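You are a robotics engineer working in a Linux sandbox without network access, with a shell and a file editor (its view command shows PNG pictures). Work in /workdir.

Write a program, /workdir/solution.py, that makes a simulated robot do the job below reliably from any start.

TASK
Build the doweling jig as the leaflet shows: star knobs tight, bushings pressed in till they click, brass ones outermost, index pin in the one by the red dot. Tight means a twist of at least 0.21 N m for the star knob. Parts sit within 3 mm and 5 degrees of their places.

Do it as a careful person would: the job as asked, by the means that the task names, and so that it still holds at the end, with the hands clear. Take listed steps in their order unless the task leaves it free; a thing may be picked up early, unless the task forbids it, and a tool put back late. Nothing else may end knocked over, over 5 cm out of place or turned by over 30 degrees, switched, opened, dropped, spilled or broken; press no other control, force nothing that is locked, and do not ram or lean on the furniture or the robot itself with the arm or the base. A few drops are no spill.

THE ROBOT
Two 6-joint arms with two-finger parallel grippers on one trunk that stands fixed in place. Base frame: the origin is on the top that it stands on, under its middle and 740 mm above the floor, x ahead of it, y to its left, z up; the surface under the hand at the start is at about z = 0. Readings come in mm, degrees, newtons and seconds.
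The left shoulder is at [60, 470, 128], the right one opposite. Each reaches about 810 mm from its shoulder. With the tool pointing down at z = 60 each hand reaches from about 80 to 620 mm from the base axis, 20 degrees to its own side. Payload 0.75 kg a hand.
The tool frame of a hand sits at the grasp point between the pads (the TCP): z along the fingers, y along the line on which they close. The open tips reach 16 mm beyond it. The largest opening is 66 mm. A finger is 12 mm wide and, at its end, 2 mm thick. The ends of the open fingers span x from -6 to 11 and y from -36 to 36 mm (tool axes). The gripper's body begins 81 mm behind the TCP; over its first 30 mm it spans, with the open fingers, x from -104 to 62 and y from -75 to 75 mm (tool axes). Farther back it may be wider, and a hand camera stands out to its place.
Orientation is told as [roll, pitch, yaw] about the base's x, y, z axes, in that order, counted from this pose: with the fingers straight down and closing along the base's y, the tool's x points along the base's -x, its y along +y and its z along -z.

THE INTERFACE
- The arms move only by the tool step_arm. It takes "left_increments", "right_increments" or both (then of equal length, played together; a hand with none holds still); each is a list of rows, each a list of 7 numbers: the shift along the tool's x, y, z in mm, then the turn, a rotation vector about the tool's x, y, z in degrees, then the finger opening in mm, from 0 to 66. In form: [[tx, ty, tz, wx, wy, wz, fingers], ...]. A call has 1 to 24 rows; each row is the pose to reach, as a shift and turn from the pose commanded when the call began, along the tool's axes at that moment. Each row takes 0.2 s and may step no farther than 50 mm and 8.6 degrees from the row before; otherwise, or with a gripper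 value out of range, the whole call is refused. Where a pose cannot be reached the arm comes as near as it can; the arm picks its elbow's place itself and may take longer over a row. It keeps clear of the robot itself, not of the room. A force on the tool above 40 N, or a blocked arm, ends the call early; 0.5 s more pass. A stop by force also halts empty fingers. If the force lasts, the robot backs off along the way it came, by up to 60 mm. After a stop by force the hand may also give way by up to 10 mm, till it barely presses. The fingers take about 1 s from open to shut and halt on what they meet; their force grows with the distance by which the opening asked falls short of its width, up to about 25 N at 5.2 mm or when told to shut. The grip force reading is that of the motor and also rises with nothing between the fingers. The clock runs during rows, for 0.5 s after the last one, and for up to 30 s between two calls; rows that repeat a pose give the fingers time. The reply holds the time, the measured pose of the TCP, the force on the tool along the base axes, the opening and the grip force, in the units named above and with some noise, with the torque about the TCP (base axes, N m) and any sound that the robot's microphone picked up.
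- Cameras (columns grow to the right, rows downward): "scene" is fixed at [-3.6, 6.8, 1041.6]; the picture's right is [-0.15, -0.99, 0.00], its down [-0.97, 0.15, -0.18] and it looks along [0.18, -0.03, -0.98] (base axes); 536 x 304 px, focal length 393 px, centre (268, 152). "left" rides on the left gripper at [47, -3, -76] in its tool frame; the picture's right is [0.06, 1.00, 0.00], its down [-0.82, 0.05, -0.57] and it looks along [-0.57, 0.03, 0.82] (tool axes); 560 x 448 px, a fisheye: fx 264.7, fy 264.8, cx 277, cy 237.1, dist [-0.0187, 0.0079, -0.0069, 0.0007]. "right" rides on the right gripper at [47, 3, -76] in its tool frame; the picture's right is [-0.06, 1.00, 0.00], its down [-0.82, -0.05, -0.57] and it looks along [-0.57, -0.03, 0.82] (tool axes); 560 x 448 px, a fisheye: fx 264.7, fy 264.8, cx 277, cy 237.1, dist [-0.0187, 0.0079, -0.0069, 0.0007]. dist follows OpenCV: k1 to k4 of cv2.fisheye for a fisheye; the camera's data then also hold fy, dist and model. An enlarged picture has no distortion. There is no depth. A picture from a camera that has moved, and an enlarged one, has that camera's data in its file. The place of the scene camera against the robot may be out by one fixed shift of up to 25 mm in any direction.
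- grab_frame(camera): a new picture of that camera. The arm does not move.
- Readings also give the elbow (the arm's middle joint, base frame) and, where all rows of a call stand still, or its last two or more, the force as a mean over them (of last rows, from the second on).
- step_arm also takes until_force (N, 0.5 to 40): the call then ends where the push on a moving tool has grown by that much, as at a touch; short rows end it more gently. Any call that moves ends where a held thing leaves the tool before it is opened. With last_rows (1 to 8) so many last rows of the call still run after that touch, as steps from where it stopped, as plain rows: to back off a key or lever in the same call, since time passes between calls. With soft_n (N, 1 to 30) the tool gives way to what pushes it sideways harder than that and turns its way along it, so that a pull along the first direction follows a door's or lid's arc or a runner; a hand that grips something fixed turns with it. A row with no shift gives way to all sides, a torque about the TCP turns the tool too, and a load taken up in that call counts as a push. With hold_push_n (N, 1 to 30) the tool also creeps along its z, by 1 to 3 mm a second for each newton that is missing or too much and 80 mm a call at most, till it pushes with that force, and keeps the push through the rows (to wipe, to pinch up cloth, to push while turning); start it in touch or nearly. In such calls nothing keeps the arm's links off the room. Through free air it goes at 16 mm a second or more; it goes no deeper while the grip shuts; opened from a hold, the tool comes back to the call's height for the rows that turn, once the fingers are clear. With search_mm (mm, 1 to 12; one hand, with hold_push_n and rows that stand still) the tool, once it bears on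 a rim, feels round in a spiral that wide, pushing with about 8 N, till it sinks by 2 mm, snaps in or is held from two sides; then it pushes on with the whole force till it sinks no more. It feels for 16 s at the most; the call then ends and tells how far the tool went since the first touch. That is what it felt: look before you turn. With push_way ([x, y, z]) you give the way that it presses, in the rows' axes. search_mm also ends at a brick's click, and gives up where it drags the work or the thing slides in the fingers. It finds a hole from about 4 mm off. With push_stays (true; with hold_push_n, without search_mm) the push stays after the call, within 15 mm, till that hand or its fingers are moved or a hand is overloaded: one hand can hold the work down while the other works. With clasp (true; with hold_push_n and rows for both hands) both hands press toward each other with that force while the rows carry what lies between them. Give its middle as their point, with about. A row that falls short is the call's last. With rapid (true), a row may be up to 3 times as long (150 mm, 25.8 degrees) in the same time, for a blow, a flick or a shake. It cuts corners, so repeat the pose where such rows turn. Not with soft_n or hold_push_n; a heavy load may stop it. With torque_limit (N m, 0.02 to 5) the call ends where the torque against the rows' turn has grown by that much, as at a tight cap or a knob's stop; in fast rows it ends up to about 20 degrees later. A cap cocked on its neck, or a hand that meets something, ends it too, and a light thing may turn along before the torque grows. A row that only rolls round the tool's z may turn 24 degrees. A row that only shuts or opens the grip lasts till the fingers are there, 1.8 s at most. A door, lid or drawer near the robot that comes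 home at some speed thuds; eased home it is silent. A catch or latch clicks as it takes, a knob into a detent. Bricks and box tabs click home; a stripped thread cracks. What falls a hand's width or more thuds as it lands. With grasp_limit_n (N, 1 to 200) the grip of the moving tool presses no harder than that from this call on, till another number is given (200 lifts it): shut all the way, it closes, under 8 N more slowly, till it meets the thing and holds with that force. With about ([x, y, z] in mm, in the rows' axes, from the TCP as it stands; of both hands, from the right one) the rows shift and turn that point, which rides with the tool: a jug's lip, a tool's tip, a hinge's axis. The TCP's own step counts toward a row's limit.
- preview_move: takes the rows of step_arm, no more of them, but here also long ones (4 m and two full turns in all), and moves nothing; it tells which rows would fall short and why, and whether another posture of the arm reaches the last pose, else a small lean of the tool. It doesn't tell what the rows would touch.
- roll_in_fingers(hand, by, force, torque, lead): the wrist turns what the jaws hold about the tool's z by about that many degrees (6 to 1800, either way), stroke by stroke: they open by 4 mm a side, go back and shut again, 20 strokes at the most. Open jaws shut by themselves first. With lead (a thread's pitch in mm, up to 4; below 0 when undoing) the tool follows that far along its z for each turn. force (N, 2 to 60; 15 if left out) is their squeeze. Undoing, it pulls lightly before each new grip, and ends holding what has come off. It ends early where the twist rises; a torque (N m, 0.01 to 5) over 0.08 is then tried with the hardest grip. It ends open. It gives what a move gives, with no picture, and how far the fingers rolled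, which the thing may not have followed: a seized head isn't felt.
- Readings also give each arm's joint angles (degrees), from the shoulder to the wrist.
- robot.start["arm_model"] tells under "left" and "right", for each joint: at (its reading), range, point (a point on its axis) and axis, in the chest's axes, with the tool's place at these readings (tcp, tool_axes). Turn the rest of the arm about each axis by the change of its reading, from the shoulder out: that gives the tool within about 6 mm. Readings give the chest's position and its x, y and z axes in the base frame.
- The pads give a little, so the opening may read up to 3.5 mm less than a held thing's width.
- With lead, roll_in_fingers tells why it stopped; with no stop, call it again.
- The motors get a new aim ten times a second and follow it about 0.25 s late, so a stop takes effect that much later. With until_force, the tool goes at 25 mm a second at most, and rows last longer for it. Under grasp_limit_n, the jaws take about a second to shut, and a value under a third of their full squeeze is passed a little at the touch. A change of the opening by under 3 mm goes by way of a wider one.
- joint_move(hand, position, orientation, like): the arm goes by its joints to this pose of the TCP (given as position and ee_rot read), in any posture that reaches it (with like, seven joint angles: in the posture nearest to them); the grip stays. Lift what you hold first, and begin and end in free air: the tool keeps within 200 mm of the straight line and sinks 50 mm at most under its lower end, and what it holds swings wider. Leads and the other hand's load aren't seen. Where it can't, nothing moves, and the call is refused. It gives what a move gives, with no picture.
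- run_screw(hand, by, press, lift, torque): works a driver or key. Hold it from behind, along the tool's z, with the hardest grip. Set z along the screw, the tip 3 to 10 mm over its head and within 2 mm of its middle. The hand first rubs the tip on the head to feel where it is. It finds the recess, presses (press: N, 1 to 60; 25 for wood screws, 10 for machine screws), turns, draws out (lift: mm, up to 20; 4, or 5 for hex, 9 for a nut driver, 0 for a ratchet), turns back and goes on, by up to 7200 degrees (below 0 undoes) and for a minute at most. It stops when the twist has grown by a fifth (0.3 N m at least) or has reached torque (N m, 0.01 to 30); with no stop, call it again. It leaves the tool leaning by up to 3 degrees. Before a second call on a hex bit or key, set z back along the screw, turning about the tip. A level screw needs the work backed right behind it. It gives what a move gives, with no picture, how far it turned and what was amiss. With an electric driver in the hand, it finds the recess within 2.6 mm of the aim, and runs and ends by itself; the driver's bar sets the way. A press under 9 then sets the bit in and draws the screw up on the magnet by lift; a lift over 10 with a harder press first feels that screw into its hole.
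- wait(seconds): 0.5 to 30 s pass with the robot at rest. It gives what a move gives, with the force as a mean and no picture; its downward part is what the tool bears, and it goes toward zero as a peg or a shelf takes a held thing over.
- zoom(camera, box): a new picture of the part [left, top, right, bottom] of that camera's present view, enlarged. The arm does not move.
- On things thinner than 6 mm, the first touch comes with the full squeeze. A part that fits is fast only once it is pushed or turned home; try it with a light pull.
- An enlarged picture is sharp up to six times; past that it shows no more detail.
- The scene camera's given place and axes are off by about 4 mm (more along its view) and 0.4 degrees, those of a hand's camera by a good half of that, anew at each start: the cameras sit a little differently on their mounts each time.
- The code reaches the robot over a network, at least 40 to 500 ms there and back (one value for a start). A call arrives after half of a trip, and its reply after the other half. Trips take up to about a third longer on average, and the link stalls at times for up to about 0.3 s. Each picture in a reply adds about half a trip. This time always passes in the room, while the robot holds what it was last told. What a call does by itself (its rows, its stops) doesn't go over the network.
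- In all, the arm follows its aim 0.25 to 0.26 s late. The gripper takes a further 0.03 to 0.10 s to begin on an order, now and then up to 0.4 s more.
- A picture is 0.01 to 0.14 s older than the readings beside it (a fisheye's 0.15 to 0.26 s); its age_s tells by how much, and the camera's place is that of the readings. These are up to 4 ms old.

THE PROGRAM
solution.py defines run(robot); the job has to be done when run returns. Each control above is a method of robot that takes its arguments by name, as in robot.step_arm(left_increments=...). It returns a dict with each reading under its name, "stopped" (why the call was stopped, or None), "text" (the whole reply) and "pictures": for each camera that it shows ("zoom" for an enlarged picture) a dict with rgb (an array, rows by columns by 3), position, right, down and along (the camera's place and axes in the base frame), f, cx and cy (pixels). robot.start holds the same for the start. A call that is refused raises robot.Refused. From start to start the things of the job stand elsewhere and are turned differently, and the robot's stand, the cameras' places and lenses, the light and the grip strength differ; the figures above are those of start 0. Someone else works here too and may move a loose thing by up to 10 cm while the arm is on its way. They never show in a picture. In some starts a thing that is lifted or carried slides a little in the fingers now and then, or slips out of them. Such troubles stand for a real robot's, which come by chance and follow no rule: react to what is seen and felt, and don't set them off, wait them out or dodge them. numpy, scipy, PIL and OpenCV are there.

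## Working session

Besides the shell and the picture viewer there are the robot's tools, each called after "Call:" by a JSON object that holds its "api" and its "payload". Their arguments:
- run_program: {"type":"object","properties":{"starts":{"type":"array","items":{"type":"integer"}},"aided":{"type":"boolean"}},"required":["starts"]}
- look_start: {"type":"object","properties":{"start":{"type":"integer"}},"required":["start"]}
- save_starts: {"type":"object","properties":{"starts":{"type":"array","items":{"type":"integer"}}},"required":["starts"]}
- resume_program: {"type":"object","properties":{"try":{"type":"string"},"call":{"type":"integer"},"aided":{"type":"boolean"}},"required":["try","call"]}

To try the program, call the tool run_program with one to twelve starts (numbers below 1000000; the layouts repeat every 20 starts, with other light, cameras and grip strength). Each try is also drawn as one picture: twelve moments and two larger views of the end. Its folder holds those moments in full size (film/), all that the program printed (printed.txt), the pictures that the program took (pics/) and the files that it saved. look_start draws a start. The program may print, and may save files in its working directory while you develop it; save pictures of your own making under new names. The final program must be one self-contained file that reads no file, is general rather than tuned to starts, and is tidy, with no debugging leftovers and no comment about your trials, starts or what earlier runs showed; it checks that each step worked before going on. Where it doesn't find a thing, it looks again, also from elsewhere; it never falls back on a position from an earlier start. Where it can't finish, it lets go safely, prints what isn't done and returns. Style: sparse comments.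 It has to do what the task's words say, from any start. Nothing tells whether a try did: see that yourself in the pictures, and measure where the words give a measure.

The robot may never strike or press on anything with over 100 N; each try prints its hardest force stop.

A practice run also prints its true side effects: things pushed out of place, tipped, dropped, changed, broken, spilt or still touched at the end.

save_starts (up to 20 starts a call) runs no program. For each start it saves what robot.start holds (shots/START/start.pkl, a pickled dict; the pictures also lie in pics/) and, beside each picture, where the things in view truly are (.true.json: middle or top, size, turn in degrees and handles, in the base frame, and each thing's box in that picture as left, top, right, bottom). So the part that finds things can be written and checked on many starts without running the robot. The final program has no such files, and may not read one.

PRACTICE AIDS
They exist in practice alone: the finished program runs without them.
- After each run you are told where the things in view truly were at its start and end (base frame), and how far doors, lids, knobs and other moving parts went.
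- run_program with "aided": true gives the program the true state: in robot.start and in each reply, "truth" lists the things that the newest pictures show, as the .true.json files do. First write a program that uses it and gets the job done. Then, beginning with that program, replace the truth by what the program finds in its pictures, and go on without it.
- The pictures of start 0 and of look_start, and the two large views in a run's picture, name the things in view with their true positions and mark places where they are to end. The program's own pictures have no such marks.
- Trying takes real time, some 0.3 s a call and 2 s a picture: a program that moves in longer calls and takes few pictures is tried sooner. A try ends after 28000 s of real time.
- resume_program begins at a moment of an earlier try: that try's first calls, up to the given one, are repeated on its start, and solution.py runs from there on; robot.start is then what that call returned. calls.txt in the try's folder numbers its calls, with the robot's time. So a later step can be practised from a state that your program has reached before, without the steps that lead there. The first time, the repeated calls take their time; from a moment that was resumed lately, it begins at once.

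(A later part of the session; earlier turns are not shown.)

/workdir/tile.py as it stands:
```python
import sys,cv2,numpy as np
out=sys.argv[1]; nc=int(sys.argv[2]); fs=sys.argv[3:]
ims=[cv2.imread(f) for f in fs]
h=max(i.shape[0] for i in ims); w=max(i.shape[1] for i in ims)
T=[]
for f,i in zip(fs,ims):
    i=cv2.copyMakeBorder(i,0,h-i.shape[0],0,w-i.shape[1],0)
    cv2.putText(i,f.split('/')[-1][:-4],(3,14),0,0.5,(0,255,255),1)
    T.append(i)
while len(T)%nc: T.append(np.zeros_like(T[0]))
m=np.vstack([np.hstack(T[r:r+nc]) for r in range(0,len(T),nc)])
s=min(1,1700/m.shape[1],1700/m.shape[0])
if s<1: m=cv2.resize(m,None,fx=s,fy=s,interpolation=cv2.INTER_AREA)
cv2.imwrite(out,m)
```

View /workdir/view/a.png

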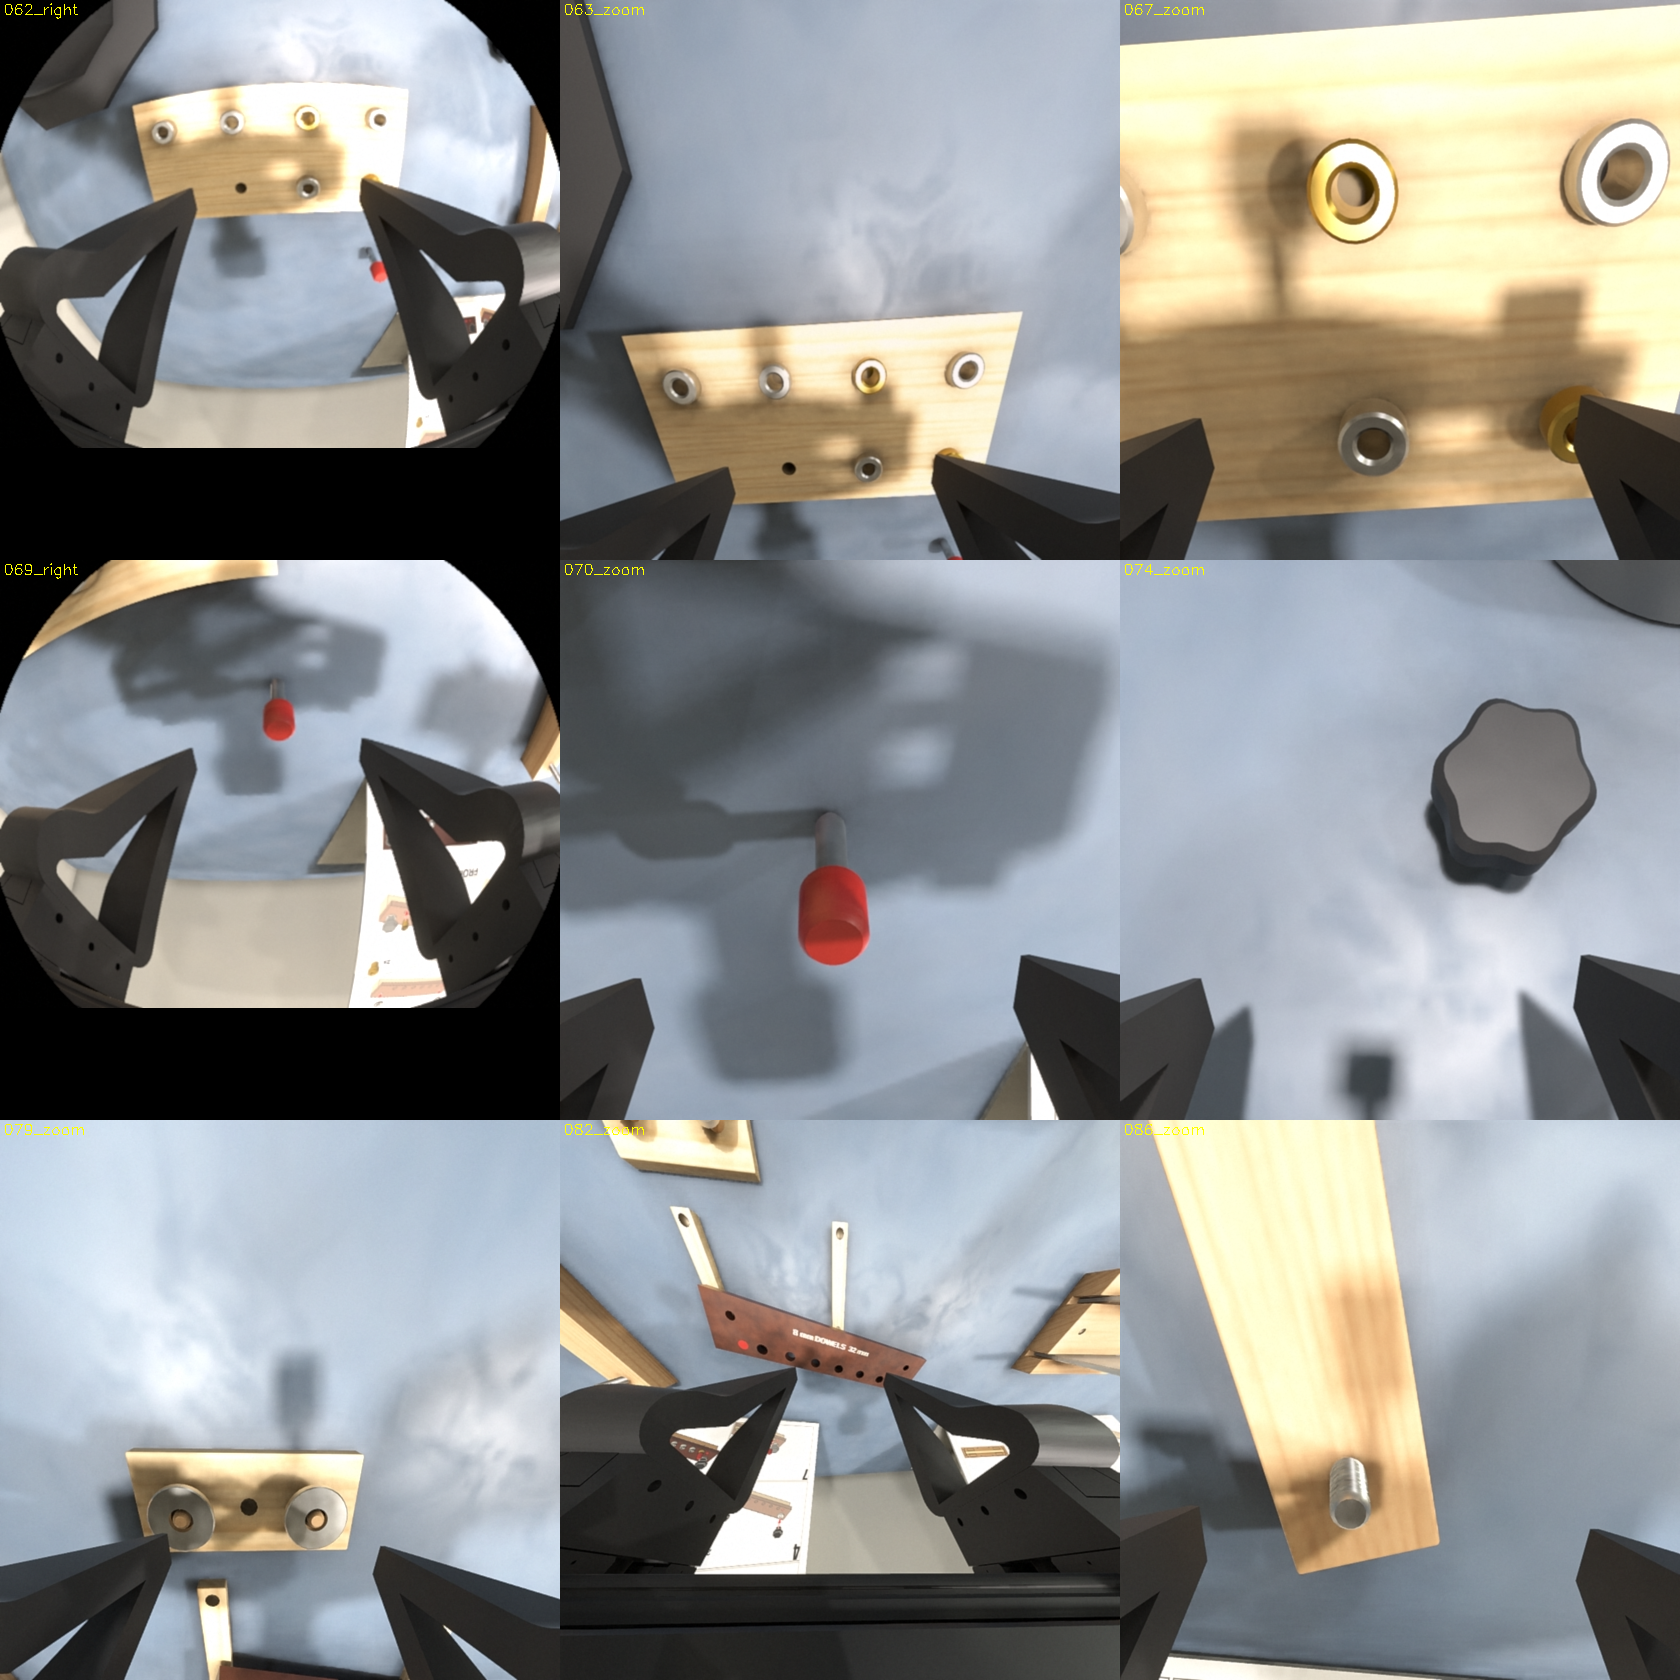

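```bash
cd /workdir; df -h . | tail -1; free -g | head -2; cat > solution.py <<'E'
import numpy as np, pickle, os, time
from scipy.spatial.transform import Rotation as Rot
R0=np.diag([-1.,1,-1])
def rot(rpy): return Rot.from_euler('xyz',rpy,degrees=True).as_matrix()@R0
LOG=[]
def run(robot):
    last={}
    def call(name,**k):
        r=getattr(robot,name)(**k)
        e={a:b for a,b in r.items() if a not in('pictures',)}
        e['cams']={c:{a:b for a,b in p.items() if a!='rgb'} for c,p in r.get('pictures',{}).items()}
        LOG.append((name,k,e))
        return r
    T=robot.start['truth']
    LOG.append(('start',{}, {a:b for a,b in robot.start.items() if a!='pictures'}))
    def get(n): return [t for t in T if t['name']==n]
    rng=np.random.default_rng(1)
    def view(hand,target,h,yaw,pitch=0,roll=0,half=110,ahead=25,fish=True):
        Rz=Rot.from_euler('z',yaw,degrees=True).as_matrix()
        p=np.array(target,float)+[0,0,h]-Rz@[ahead*0,0,0]
        p=p+Rz@[ahead,0,0]
        try: r=call('joint_move',hand=hand,position=list(map(float,p)),orientation=[float(roll),float(pitch),float(yaw)])
        except robot.Refused as e:
            print('refused',hand,p,yaw,e); return
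        R=rot(r[hand+'_ee_rot']); P=np.array(r[hand+'_position'])
        c=P+R@[47,0,-76]; d=R.T@(np.array(target)-c)
        x=d[1]; y=d@[-0.82,0,-0.57]; z=d@[-0.57,0,0.82]
        th=np.arctan2(np.hypot(x,y),z); u=277+264.7*th*x/np.hypot(x,y); v=237+264.7*th*y/np.hypot(x,y)
        if fish: call('grab_frame',camera=hand)
        if half:
            call('zoom',camera=hand,box=[int(max(0,u-half)),int(max(0,v-half)),int(min(560,u+half)),int(min(448,v+half))])
    call('joint_move',hand='left',position=[300,450,250],orientation=[0,0,0])
    call('joint_move',hand='right',position=[300,-450,250],orientation=[0,0,0])
    call('grab_frame',camera='scene')
    B=get('bushing block')[0]['centre']; B=[B[0],B[1],36]
    F=get('beech jig fence')[0]; Fc=[F['centre'][0],F['centre'][1],30]
    Pl=get('drilled jig plate')[0]['centre']
    for yaw,h,pi,ro in [(0,110,0,0),(45,80,0,0),(90,110,0,0),(135,90,0,0),(180,110,0,0),(-45,90,0,0),(0,180,0,0),(0,90,20,0),(0,90,0,20),(0,90,0,-20),(60,100,-15,0)]:
        view('right',B,h,yaw,pi,ro,half=120)
    for yaw,h in [(0,110),(90,100),(180,100)]:
        view('right',Fc,h,yaw,half=140,ahead=0)
    for k in get('star knob'):
        c=k['centre'][:2]+[24]
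        view('right',c,60,0,half=50,ahead=10); view('right',c,45,90,half=50,ahead=0,fish=False)
    for k in get('index pin'):
        view('right',k['centre'],70,0,half=50,ahead=0); view('right',k['centre'],65,90,half=50,ahead=-20,fish=False)
    call('joint_move',hand='right',position=[300,-450,250],orientation=[0,0,0])
    for yaw,h,pi,ro in [(0,130,0,0),(-45,100,0,0),(-90,130,0,0),(-135,100,0,0),(-180,130,0,0),(45,110,0,0),(0,200,0,0),(0,110,20,0),(0,110,0,20),(0,110,0,-20)]:
        view('left',Pl,h,yaw,pi,ro,half=140)
    W=np.mean([k['centre'] for k in get('thick washer')],axis=0)
    for yaw,h,pi in [(0,60,0),(-90,60,0),(0,60,-20)]: view('left',W,h,yaw,pi,half=80,ahead=5)
    for yaw,h in [(0,110),(-90,100),(-180,100)]:
        view('left',Fc,h,yaw,half=140,ahead=0)
    pickle.dump(LOG,open('log.pkl','wb'))
E
```

```text
/dev/vda        252G  1.4G   80G   2% /
               total        used        free      shared  buff/cache   available
Mem:               3           0           3           0           0           3
```

Call:
{"api": "run_program", "payload": {"starts": [0,2,12,11], "aided": true}}

```text
start 0: the program ran to its end; ended at 110 s after 109 calls; force stops 0; side effects: none; picture: runs/004_start0/film.png
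truly, at the start (base frame, mm): beech jig fence middle [263.0, 62.0, 26.0], turned -167.0 degrees; drilled jig plate middle [339.0, 330.0, 14.0], turned 75.0 degrees; index pin middle [330.0, -181.0, 24.0], turned 144.0 degrees; thick washer middle [190.0, 255.0, 24.0], turned -90.0 degrees; thick washer middle [190.0, 205.0, 24.0], turned -90.0 degrees; brass drill bushing middle [239.0, -205.0, 35.0], turned -89.0 degrees; steel drill bushing middle [187.0, -205.0, 35.0], turned -89.0 degrees; steel drill bushing middle [189.0, -355.0, 35.0], turned -89.0 degrees; steel drill bushing middle [240.0, -255.0, 35.0], turned -89.0 degrees; steel drill bushing middle [189.0, -305.0, 35.0], turned -89.0 degrees; brass drill bushing middle [188.0, -255.0, 35.0], turned -89.0 degrees; star knob middle [91.0, -52.0, 12.0], turned 47.0 degrees; star knob middle [7.0, -277.0, 12.0], turned -88.0 degrees; leaflet middle [540.0, 86.0, 133.0], turned -98.0 degrees; bushing block middle [214.0, -280.0, 18.0], turned -89.0 degrees
truly, at the end (base frame, mm): beech jig fence middle [263.0, 62.0, 26.0], turned -167.0 degrees; drilled jig plate middle [339.0, 330.0, 14.0], turned 75.0 degrees; index pin middle [330.0, -181.0, 24.0], turned 144.0 degrees; thick washer middle [190.0, 255.0, 24.0], turned -90.0 degrees; thick washer middle [190.0, 205.0, 24.0], turned -90.0 degrees; brass drill bushing middle [239.0, -205.0, 35.0], turned -89.0 degrees; steel drill bushing middle [187.0, -205.0, 35.0], turned -89.0 degrees; steel drill bushing middle [189.0, -355.0, 35.0], turned -89.0 degrees; steel drill bushing middle [240.0, -255.0, 35.0], turned -89.0 degrees; steel drill bushing middle [189.0, -305.0, 35.0], turned -89.0 degrees; brass drill bushing middle [188.0, -255.0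, 35.0], turned -89.0 degrees; star knob middle [91.0, -52.0, 12.0], turned 47.0 degrees; star knob middle [7.0, -277.0, 12.0], turned -88.0 degrees; leaflet middle [540.0, 86.0, 133.0], turned -98.0 degrees; bushing block middle [214.0, -280.0, 18.0], turned -89.0 degrees

start 2: the program ran to its end; ended at 98 s after 109 calls; force stops 0; side effects: none; picture: runs/004_start2/film.png
truly, at the start (base frame, mm): beech jig fence middle [272.0, 52.0, 26.0], turned -89.0 degrees; drilled jig plate middle [365.0, 222.0, 14.0], turned -100.0 degrees; index pin middle [434.0, -247.0, 24.0], turned 72.0 degrees; thick washer middle [240.0, 305.0, 24.0], turned -90.0 degrees; thick washer middle [240.0, 255.0, 24.0], turned -90.0 degrees; brass drill bushing middle [302.0, -167.0, 35.0], turned -88.0 degrees; steel drill bushing middle [250.0, -169.0, 35.0], turned -88.0 degrees; steel drill bushing middle [256.0, -319.0, 35.0], turned -88.0 degrees; steel drill bushing middle [304.0, -217.0, 35.0], turned -88.0 degrees; steel drill bushing middle [254.0, -269.0, 35.0], turned -88.0 degrees; brass drill bushing middle [252.0, -219.0, 35.0], turned -88.0 degrees; star knob middle [190.0, -95.0, 12.0], turned -148.0 degrees; star knob middle [50.0, -180.0, 12.0], turned -82.0 degrees; leaflet middle [560.0, 102.0, 133.0], turned -88.0 degrees; bushing block middle [279.0, -243.0, 18.0], turned -88.0 degrees
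truly, at the end (base frame, mm): beech jig fence middle [272.0, 52.0, 26.0], turned -89.0 degrees; drilled jig plate middle [365.0, 222.0, 14.0], turned -100.0 degrees; thick washer middle [240.0, 305.0, 24.0], turned -90.0 degrees; thick washer middle [240.0, 255.0, 24.0], turned -90.0 degrees; brass drill bushing middle [302.0, -167.0, 35.0], turned -88.0 degrees; steel drill bushing middle [250.0, -169.0, 35.0], turned -88.0 degrees; steel drill bushing middle [256.0, -319.0, 35.0], turned -88.0 degrees; steel drill bushing middle [304.0, -217.0, 35.0], turned -88.0 degrees; steel drill bushing middle [254.0, -269.0, 35.0], turned -88.0 degrees; brass drill bushing middle [252.0, -219.0, 35.0], turned -88.0 degrees; star knob middle [190.0, -95.0, 12.0], turned -148.0 degrees; star knob middle [50.0, -180.0, 12.0], turned -82.0 degrees; leaflet middle [560.0, 102.0, 133.0], turned -88.0 degrees; bushing block middle [279.0, -243.0, 18.0], turned -88.0 degrees

start 12: the program ran to its end; ended at 92 s after 109 calls; force stops 0; side effects: none; picture: runs/004_start12/film.png
truly, at the start (base frame, mm): beech jig fence middle [246.0, 57.0, 26.0], turned -87.0 degrees; drilled jig plate middle [357.0, 307.0, 16.0], turned -86.0 degrees; index pin middle [407.0, -295.0, 24.0], turned 108.0 degrees; thick washer middle [240.0, 305.0, 24.0], turned -90.0 degrees; thick washer middle [240.0, 255.0, 24.0], turned -90.0 degrees; brass drill bushing middle [323.0, -181.0, 35.0], turned -81.0 degrees; steel drill bushing middle [272.0, -189.0, 35.0], turned -81.0 degrees; steel drill bushing middle [294.0, -337.0, 35.0], turned -81.0 degrees; steel drill bushing middle [331.0, -231.0, 35.0], turned -81.0 degrees; steel drill bushing middle [287.0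, -288.0, 35.0], turned -81.0 degrees; brass drill bushing middle [279.0, -238.0, 35.0], turned -81.0 degrees; star knob middle [202.0, -248.0, 12.0], turned 129.0 degrees; star knob middle [127.0, -293.0, 12.0], turned 125.0 degrees; bushing block middle [309.0, -259.0, 18.0], turned -81.0 degrees; leaflet middle [578.0, 45.0, 133.0], turned -101.0 degrees
truly, at the end (base frame, mm): beech jig fence middle [246.0, 57.0, 26.0], turned -87.0 degrees; drilled jig plate middle [357.0, 307.0, 16.0], turned -86.0 degrees; index pin middle [407.0, -295.0, 24.0], turned 108.0 degrees; thick washer middle [240.0, 305.0, 24.0], turned -90.0 degrees; thick washer middle [240.0, 255.0, 24.0], turned -90.0 degrees; brass drill bushing middle [323.0, -181.0, 35.0], turned -81.0 degrees; steel drill bushing middle [272.0, -189.0, 35.0], turned -81.0 degrees; steel drill bushing middle [294.0, -337.0, 35.0], turned -81.0 degrees; steel drill bushing middle [331.0, -231.0, 35.0], turned -81.0 degrees; steel drill bushing middle [287.0, -288.0, 35.0], turned -81.0 degrees; brass drill bushing middle [279.0, -238.0, 35.0], turned -81.0 degrees; star knob middle [202.0, -248.0, 12.0], turned 129.0 degrees; star knob middle [127.0, -293.0, 12.0], turned 125.0 degrees; bushing block middle [309.0, -259.0, 18.0], turned -81.0 degrees; leaflet middle [578.0, 45.0, 133.0], turned -101.0 degrees

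start 11: the program ran to its end; ended at 90 s after 103 calls; force stops 0; side effects: none; picture: runs/004_start11/film.png
truly, at the start (base frame, mm): beech jig fence middle [298.0, 149.0, 26.0], turned -179.0 degrees; drilled jig plate middle [319.0, 326.0, 16.0], turned -89.0 degrees; index pin middle [410.0, -148.0, 24.0], turned 26.0 degrees; thick washer middle [240.0, 305.0, 24.0], turned -90.0 degrees; thick washer middle [240.0, 255.0, 24.0], turned -90.0 degrees; brass drill bushing middle [343.0, -158.0, 35.0], turned -87.0 degrees; steel drill bushing middle [291.0, -161.0, 35.0], turned -87.0 degrees; steel drill bushing middle [299.0, -311.0, 35.0], turned -87.0 degrees; steel drill bushing middle [345.0, -208.0, 35.0], turned -87.0 degrees; steel drill bushing middle [296.0, -261.0, 35.0], turned -87.0 degrees; brass drill bushing middle [293.0, -211.0, 35.0], turned -87.0 degrees; star knob middle [185.0, -51.0, 12.0], turned -146.0 degrees; star knob middle [122.0, -124.0, 12.0], turned 168.0 degrees; bushing block middle [321.0, -234.0, 18.0], turned -87.0 degrees; leaflet middle [583.0, 135.0, 133.0], turned -80.0 degrees
truly, at the end (base frame, mm): beech jig fence middle [298.0, 149.0, 26.0], turned -179.0 degrees; drilled jig plate middle [319.0, 326.0, 16.0], turned -89.0 degrees; index pin middle [410.0, -148.0, 24.0], turned 26.0 degrees; thick washer middle [240.0, 305.0, 24.0], turned -90.0 degrees; thick washer middle [240.0, 255.0, 24.0], turned -90.0 degrees; brass drill bushing middle [343.0, -158.0, 35.0], turned -87.0 degrees; steel drill bushing middle [291.0, -161.0, 35.0], turned -87.0 degrees; steel drill bushing middle [299.0, -311.0, 35.0], turned -87.0 degrees; steel drill bushing middle [345.0, -208.0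, 35.0], turned -87.0 degrees; steel drill bushing middle [296.0, -261.0, 35.0], turned -87.0 degrees; brass drill bushing middle [293.0, -211.0, 35.0], turned -87.0 degrees; star knob middle [185.0, -51.0, 12.0], turned -146.0 degrees; star knob middle [122.0, -124.0, 12.0], turned 168.0 degrees; leaflet middle [583.0, 135.0, 133.0], turned -80.0 degrees; bushing block middle [321.0, -234.0, 18.0], turned -87.0 degrees
refused right [298. 149. 140.] 0 it found no way there; nothing moved
refused right [298. 149. 130.] 90 it found no way there; nothing moved
refused right [298. 149. 130.] 180 it found no way there; nothing moved
```

```bash
cd /workdir; ls runs
```

```text
002_start0
003_start0
004_start0
004_start11
004_start12
004_start2
```

```bash
cd /workdir; cat > data.py <<'E'
import pickle,glob,cv2,numpy as np,re
def load(run):
    L=pickle.load(open(f'{run}/log.pkl','rb'))
    fs=sorted(f for f in glob.glob(f'{run}/pics/*.png') if not f.split('/')[-1].startswith('000_'))
    out=[];i=0;last=L[0][2]
    for name,k,e in L:
        if 'left_position' in e: last=e
        for c,cam in e.get('cams',{}).items():
            p=dict(cam); p['file']=fs[i]; p['hand']=k['camera']; p['read']=last; p['kind']=c; i+=1
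            out.append(p)
    return L,out
def rgb(p): return cv2.imread(p['file'])[:,:,::-1].copy()
E
python3 - <<'E'
from data import *
import subprocess
L,P=load('runs/004_start12')
fs=[p['file'] for p in P if p['kind']=='zoom']
subprocess.run(['python3','tile.py','view/a.png','6']+fs)
E
```

```text
(no output)
```

View /workdir/view/a.png

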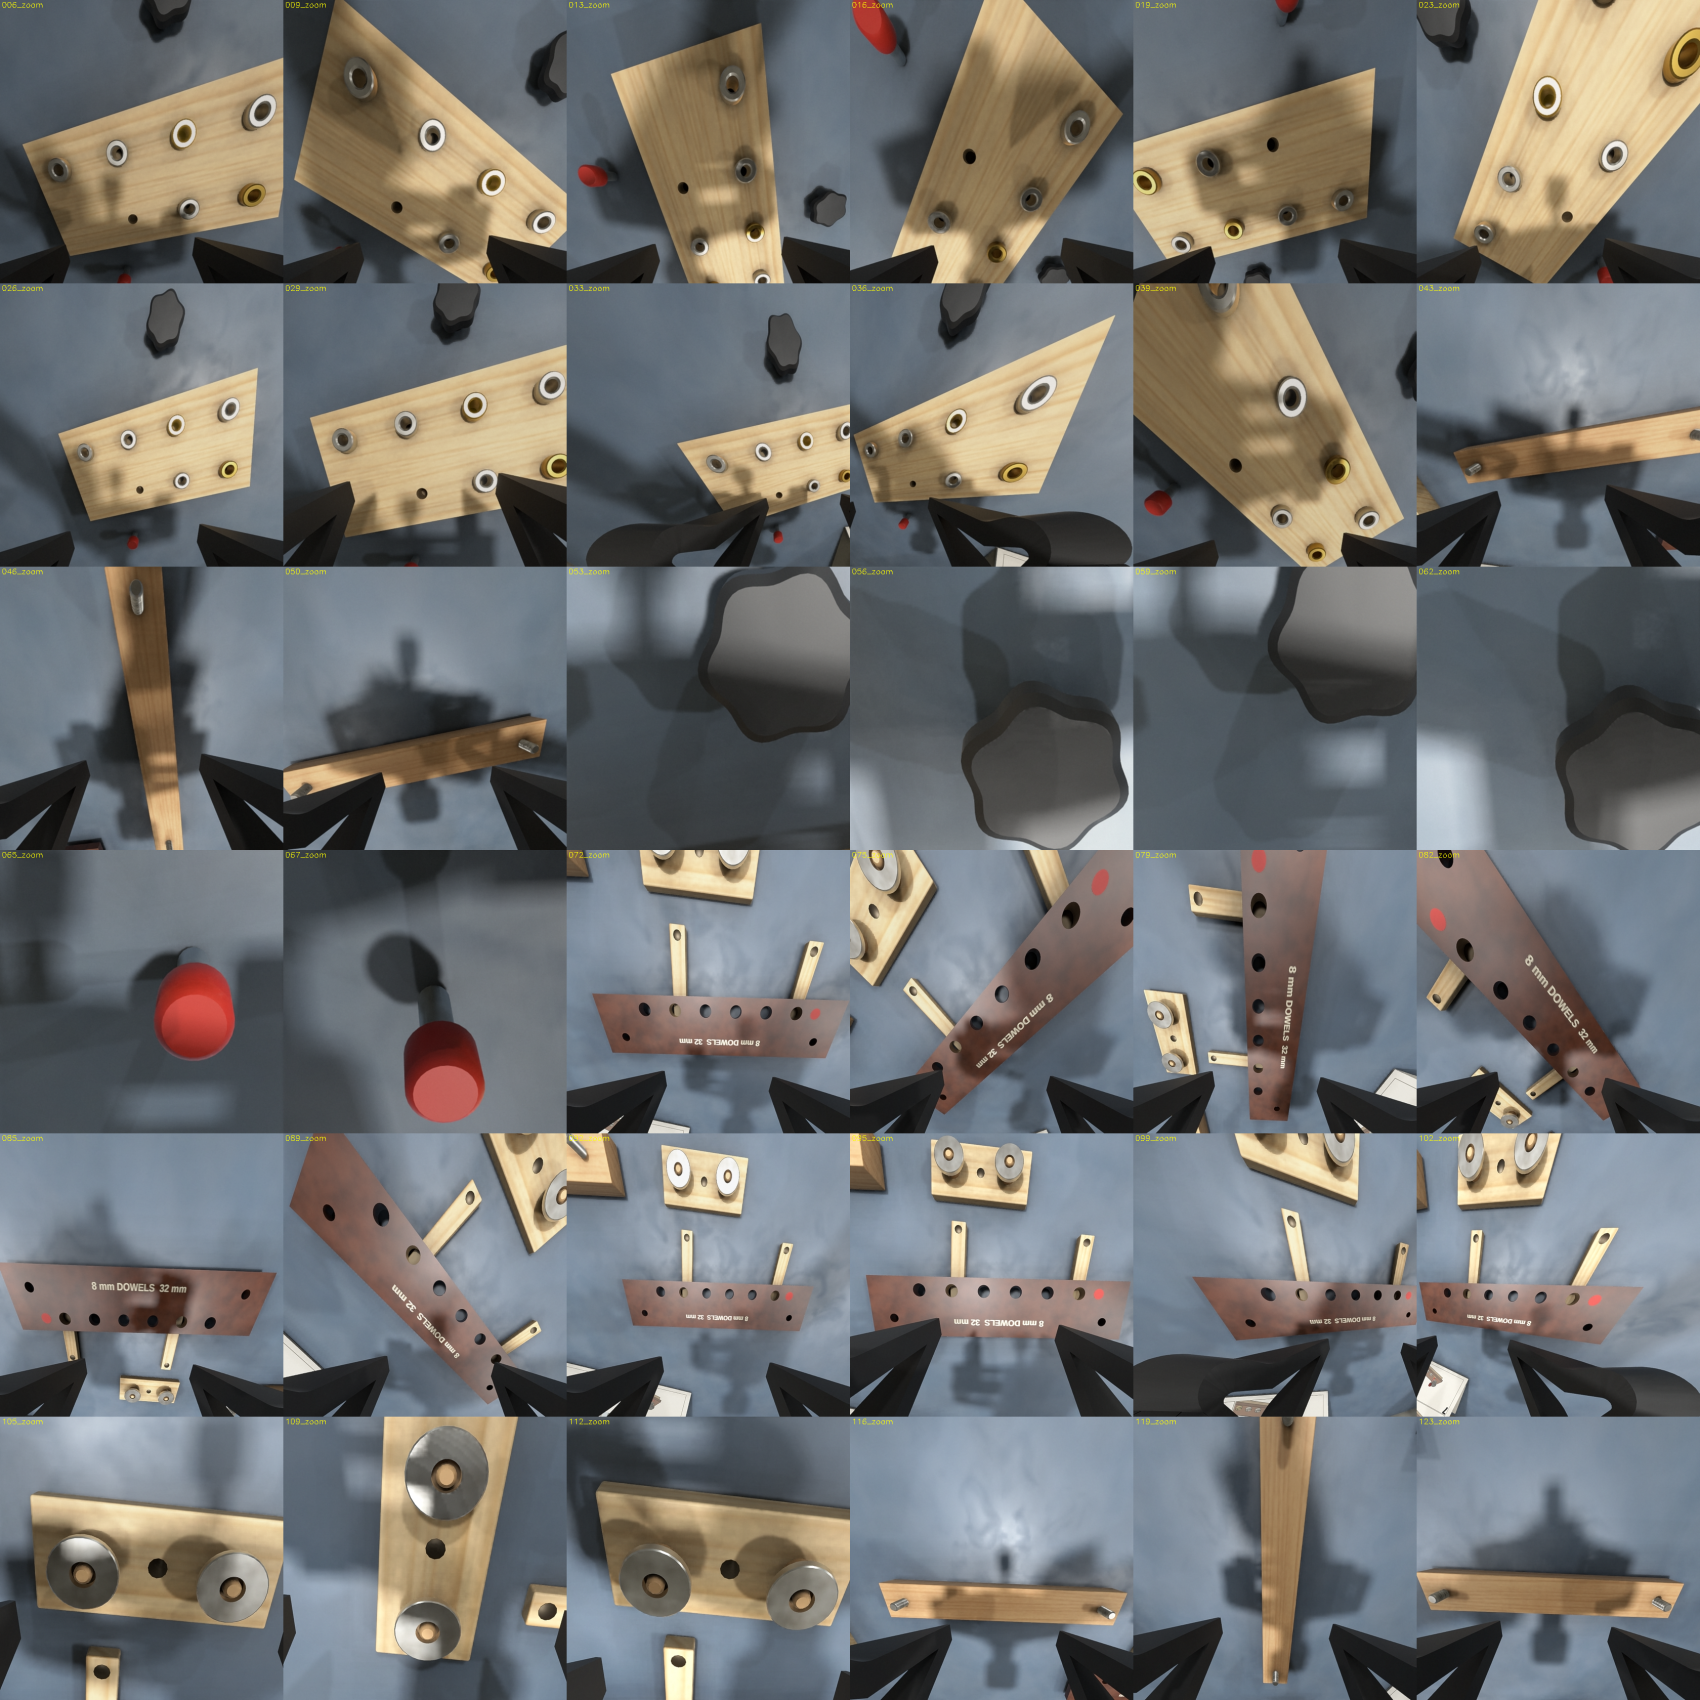

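```bash
cd /workdir; python3 - <<'E'
import pickle,numpy as np,cv2
ims=[]
for i in range(20):
    s=pickle.load(open(f'shots/{i}/start.pkl','rb'))
    p=s['pictures']['left' if i%2 else 'right']
    im=p['rgb'].copy()
    cv2.putText(im,str(i),(5,20),0,0.7,(255,0,0),2)
    ims.append(im[:330]); 
    print(i,[(s['pictures'][c]['f'],s['pictures'][c]['cx'],s['pictures'][c]['cy'],tuple(s['pictures'][c]['dist'][:2].tolist())) for c in ('left','right')]) if i<4 else 0
m=np.vstack([np.hstack(ims[r*4:r*4+4]) for r in range(5)])
cv2.imwrite('view/a.png',cv2.resize(m[:,:,::-1],None,fx=.75,fy=.75,interpolation=cv2.INTER_AREA))
from scipy.spatial.transform import Rotation as Rot
R0=np.diag([-1.,1,-1])
for h in ('left','right'):
  for i in range(0,20,4):
    s=pickle.load(open(f'shots/{i}/start.pkl','rb')); p=s['pictures'][h]
    R=Rot.from_euler('xyz',s[h+'_ee_rot'],degrees=True).as_matrix()@R0
    print(h,np.round(R.T@(p['position']-s[h+'_position']),1),np.round(R.T@p['right'],3),np.round(R.T@p['along'],3))
E
```

```text
0 [(264.7, 277.0, 237.1, (-0.0187, 0.0079)), (264.7, 277.0, 237.1, (-0.0187, 0.0079))]
1 [(264.7, 277.0, 237.1, (-0.0187, 0.0079)), (264.7, 277.0, 237.1, (-0.0187, 0.0079))]
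2 [(264.7, 277.0, 237.1, (-0.0187, 0.0079)), (264.7, 277.0, 237.1, (-0.0187, 0.0079))]
3 [(264.7, 277.0, 237.1, (-0.0187, 0.0079)), (264.7, 277.0, 237.1, (-0.0187, 0.0079))]
left [ 47.4  -3.4 -75.8] [ 0.061  0.998 -0.   ] [-0.574  0.036  0.818]
left [ 47.6  -2.1 -75.8] [0.061 0.998 0.001] [-0.575  0.034  0.817]
left [ 47.3  -3.8 -76. ] [ 0.061  0.998 -0.003] [-0.575  0.038  0.817]
left [ 47.5  -3.3 -75.6] [0.06  0.998 0.001] [-0.573  0.034  0.819]
left [ 47.5  -1.8 -75.4] [ 0.061  0.998 -0.   ] [-0.575  0.035  0.818]
right [ 46.8   2.5 -75.5] [-0.059  0.998 -0.001] [-0.574 -0.033  0.818]
right [ 47.3   2.7 -75.7] [-0.059  0.998  0.   ] [-0.574 -0.034  0.818]
right [ 47.1   2.9 -75.7] [-0.059  0.998 -0.002] [-0.574 -0.032  0.818]
right [ 46.9   2.6 -75.6] [-0.059  0.998  0.   ] [-0.573 -0.034  0.819]
right [ 46.8   2.8 -75.5] [-0.059  0.998 -0.001] [-0.574 -0.033  0.818]
```

View /workdir/view/a.png

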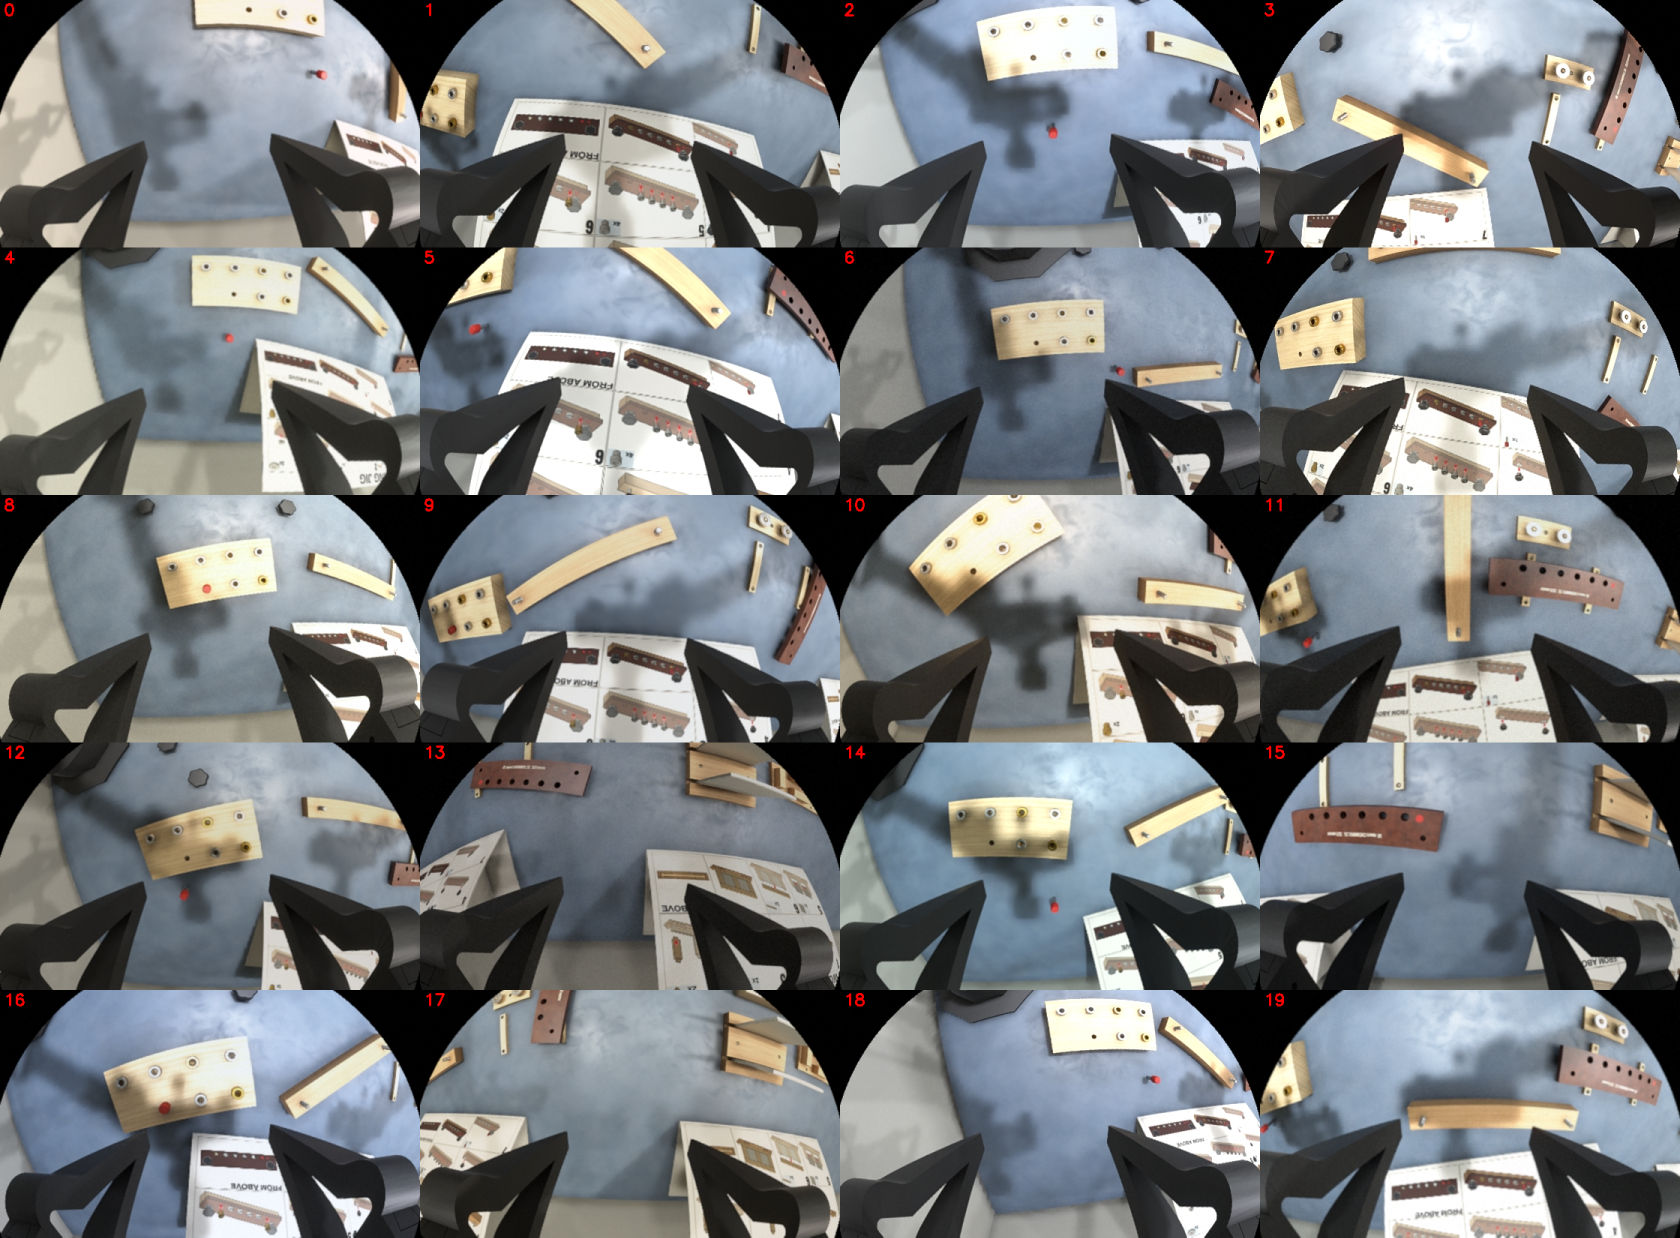

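```bash
mkdir -p /workdir/src; cd /workdir; cat > src/a_geom.py <<'E'
"""Builds the doweling jig: plate, washers, star knobs, bushings, index pin."""
import cv2
import numpy as np
from scipy import ndimage
from scipy.spatial.transform import Rotation

UP = np.array([0.0, 0.0, 1.0])
TOOL_DOWN = np.diag([-1.0, 1.0, -1.0])
DEG = np.pi / 180


# ---------------------------------------------------------------- poses

def pose(p=(0, 0, 0), R=None):
    T = np.eye(4)
    T[:3, 3] = p
    if R is not None:
        T[:3, :3] = R
    return T


def inv(T):
    return pose(-T[:3, :3].T @ T[:3, 3], T[:3, :3].T)


def apply(T, X):
    return np.asarray(X, float) @ T[:3, :3].T + T[:3, 3]


def turn(v):
    return Rotation.from_rotvec(v).as_matrix()


def turn_of(R):
    return Rotation.from_matrix(R).as_rotvec()


def yawed(deg):
    return turn([0, 0, deg * DEG])


def yaw_of(T):
    return np.arctan2(T[1, 0], T[0, 0]) / DEG


def flat(x, y, z, yaw):
    return pose([x, y, z], yawed(yaw))


def nudge(d):
    return pose(d[:3], turn(d[3:]))


def gap(A, B):
    """The shift and turn that lead from A to B, in A's axes."""
    D = inv(A) @ B
    return np.r_[D[:3, 3], turn_of(D[:3, :3])]


def wrap(deg, period=360):
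    return (deg + period / 2) % period - period / 2


def unit(v):
    v = np.asarray(v, float)
    return v / np.maximum(np.linalg.norm(v, axis=-1, keepdims=True), 1e-12)


def skew(v):
    return np.array([[0, -v[2], v[1]], [v[2], 0, -v[0]], [-v[1], v[0], 0.0]])


def align(a, b):
    """The least turn that takes direction a to direction b."""
    axis = np.cross(unit(a), unit(b))
    return turn(unit(axis) * np.arctan2(np.linalg.norm(axis), unit(a) @ unit(b)))
E
cat > fitdev.py <<'E'
exec(open('/workdir/src/a_geom.py').read())
from data import *
class View:
    def __init__(s,pic):
        s.rgb=pic['rgb'] if 'rgb' in pic else rgb(pic)
        U,_,Vt=np.linalg.svd(np.column_stack([pic['right'],pic['down'],pic['along']]))
        s.read=pose(pic['position'],U@Vt)
        s.f=np.array([pic['f'],pic.get('fy',pic['f'])]); s.c=np.array([pic['cx'],pic['cy']])-PIX
        s.dist=pic.get('dist') if pic.get('model')=='fisheye' else None
        s.img=np.sqrt(s.rgb.astype(np.float32)+8)
        s.h,s.w=s.rgb.shape[:2]
    def project(s,X):
        if s.dist is None:
            return X[...,:2]/np.maximum(X[...,2:],1e-3)*s.f+s.c
        r=np.maximum(np.hypot(X[...,0],X[...,1]),1e-9); th=np.arctan2(r,X[...,2]); t2=th*th; k=s.dist
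        d=th*(1+t2*(k[0]+t2*(k[1]+t2*(k[2]+t2*k[3]))))
        return X[...,:2]*(d/r)[...,None]*s.f+s.c
    def rays(s,uv):
        m=(np.asarray(uv,float)-s.c)/s.f
        if s.dist is None: return unit(np.concatenate([m,np.ones_like(m[...,:1])],-1))
        d=np.maximum(np.linalg.norm(m,axis=-1),1e-9); th=d.copy(); k=s.dist
        for _ in range(6):
            t2=th*th; th=d/(1+t2*(k[0]+t2*(k[1]+t2*(k[2]+t2*k[3]))))
        return np.concatenate([m*(np.sin(th)/d)[...,None],np.cos(th)[...,None]],-1)
    def top(s,Tco,xs,ys,z=0,step=1):
        X,Y=np.meshgrid(np.arange(*xs,step),np.arange(ys[1],ys[0],-step))
        uv=s.project(apply(Tco,np.stack([X,Y,X*0+z],-1))).astype(np.float32)
        return cv2.remap(s.rgb,uv[...,0],uv[...,1],cv2.INTER_CUBIC)
PIX=0.5
def line(a,b,step):
    a,b=np.array(a,float),np.array(b,float); n=max(2,int(np.linalg.norm(b-a)/step))
    t=(np.arange(n)+.5)/n
    return a+t[:,None]*(b-a),np.tile(unit(b-a),(n,1))
def ring(c,r,n):
    a=np.arange(n)*2*np.pi/n
    return np.array(c)+r*np.c_[np.cos(a),np.sin(a),0*a],np.c_[-np.sin(a),np.cos(a),0*a]
def rect(lx,ly,z,step):
    c=[(-lx/2,-ly/2,z),(lx/2,-ly/2,z),(lx/2,ly/2,z),(-lx/2,ly/2,z)]
    return [line(c[i],c[(i+1)%4],step) for i in range(4)]
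def cat(L): return np.vstack([l[0] for l in L]),np.vstack([l[1] for l in L])
def search(v,Tco,X,Tn,R,sig=None):
    Xc=apply(Tco,X); uv=v.project(Xc); t=unit(v.project(apply(Tco,X+.05*Tn))-uv); n=np.c_[t[:,1],-t[:,0]]
    s=np.arange(-R-1,R+1.01,.5); prof=0
    for a in(-1,0,1):
        g=(uv[:,None]+s[None,:,None]*n[:,None]+a*t[:,None]).astype(np.float32)
        prof=prof+cv2.remap(v.img,g[...,0],g[...,1],cv2.INTER_LINEAR,borderMode=cv2.BORDER_REPLICATE)/3
    d=np.linalg.norm(ndimage.gaussian_filter1d(prof,1.4,axis=1,order=1,mode='nearest'),axis=2)*2
    pk=(d[:,1:-1]>=d[:,:-2])&(d[:,1:-1]>d[:,2:])
    sc=d[:,1:-1]*pk*np.exp(-.5*(s[1:-1]/(sig or R))**2)
    k=sc.argmax(1)+1; i=np.arange(len(X))
    a,b,c=d[i,k-1],d[i,k],d[i,k+1]
    off=s[k]+.25*np.clip((a-c)/np.minimum(a-2*b+c,-1e-9),-2,2)
    ok=(sc.max(1)>0.08)&(uv[:,0]>3)&(uv[:,1]>3)&(uv[:,0]<v.w-4)&(uv[:,1]<v.h-4)&(Xc[:,2]>5)
    if v.dist is not None: ok&=np.linalg.norm(uv-v.c,axis=1)<270
    return uv,n,off,b,ok
def jac(v,Tco,X,n):
    u0=v.project(apply(Tco,X)); J=np.zeros((len(X),6))
    for j in range(6):
        d=np.zeros(6); d[j]=1e-2 if j<3 else 1e-4
        J[:,j]=((v.project(apply(Tco@nudge(d),X))-u0)*n).sum(1)/d[j]
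    return J
def fit(v,Tco,model,Rs=(12,8,5,3,2,2),sd=(30,30,30,.1,.1,.1)):
    T0=Tco.copy(); W0=np.diag(1/np.array(sd)**2)
    for R in Rs:
        X,Tn=model(Tco)
        uv,n,off,b,ok=search(v,Tco,X,Tn,R)
        J=jac(v,Tco,X,n); d=np.zeros(6); e0=gap(T0,Tco)
        for it in range(8):
            r=off-J@d; c=max(R/3*.75**it,.4); w=ok/(1+(r/c)**2)**2*np.minimum(b/.5,1)
            H=J.T@(w[:,None]*J)/.5**2; d=np.linalg.solve(H+W0,J.T@(w*off)/.5**2-W0@e0)
        Tco=Tco@nudge(d)
    r=off-J@d
    return Tco,H,(ok&(abs(r)<.8)).sum()/len(X),np.sqrt((w*r*r).sum()/w.sum())
def draw(v,Tco,model,k=2):
    im=cv2.resize(v.rgb,None,fx=k,fy=k,interpolation=cv2.INTER_CUBIC)[:,:,::-1].copy()
    for u in v.project(apply(Tco,model(Tco)[0])):
        if abs(u).max()<3000: cv2.circle(im,tuple(int(x) for x in np.round(((u+.5)*k-.5)*16)),16,(0,255,0),-1,cv2.LINE_AA,4)
    return im
def coarse(v,Tco,lx,ly,cls,rng=50):
    st=2; xs=(-lx/2-rng-10,lx/2+rng+10); ys=(-ly/2-rng-10,ly/2+rng+10); best=None
    for a in range(-10,11,2):
      for dz in (-10,0,10,20):
        T=Tco@flat(0,0,dz,a)
        m=cls(v.top(T,xs,ys,0,st).astype(np.float32))
        t=-np.ones((int(ly/st)+8,int(lx/st)+8),np.float32); t[4:-4,4:-4]=.5
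        r=cv2.matchTemplate(m.astype(np.float32),t,cv2.TM_CCORR); _,mx,_,l=cv2.minMaxLoc(r)
        if best is None or mx>best[0]:
            best=(mx,T@pose([xs[0]+(l[0]+t.shape[1]/2-.5)*st,ys[1]-(l[1]+t.shape[0]/2-.5)*st,0]))
    return best[1]
def woodcls(m): return ((m[...,0]>m[...,2]*1.12)&(m[...,1]>m[...,2]*1.1)&(m[...,0]>70))|(m.min(-1)>245)
def platecls(m): return (m[...,0]>m[...,2]*1.08)&(m[...,0]>m[...,1]*1.12)
def truth(L,name): return [t for t in L[0][2]['truth'] if t['name']==name]
E
python3 - <<'E'
from fitdev import *
L,P=load('runs/004_start12')
t=truth(L,'drilled jig plate')[0]
T=flat(*t['centre'][:2],22,t['yaw'])
model=lambda T: cat(rect(260,58,0,4))
outs=[]
for p in P:
    n=int(p['file'].split('/')[-1][:3])
    if n in(72,85,95):
        v=View(p); Tco=inv(v.read)@T
        Tc=coarse(v,Tco,260,58,platecls)
        Tf,H,q,rms=fit(v,Tc,model)
        print(n,q,rms,np.round(gap(Tco,Tf)/[1,1,1,DEG,DEG,DEG],2))
        outs.append(v.top(Tf,(-140,140),(-35,35),0,1/6))
cv2.imwrite('view/a.png',np.vstack(outs)[:,:,::-1])
E
```

```text
72 0.9936708860759493 0.08853876503687357 [-5.48 -1.53  1.63 -0.37  1.3  -1.98]
85 0.9810126582278481 0.0833553422049442 [-1.89  1.1   1.82 -0.3   1.21 -1.98]
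95 0.7911392405063291 0.12346986410868721 [-4.34 -1.21  2.88 -0.44  0.91 -2.03]
```

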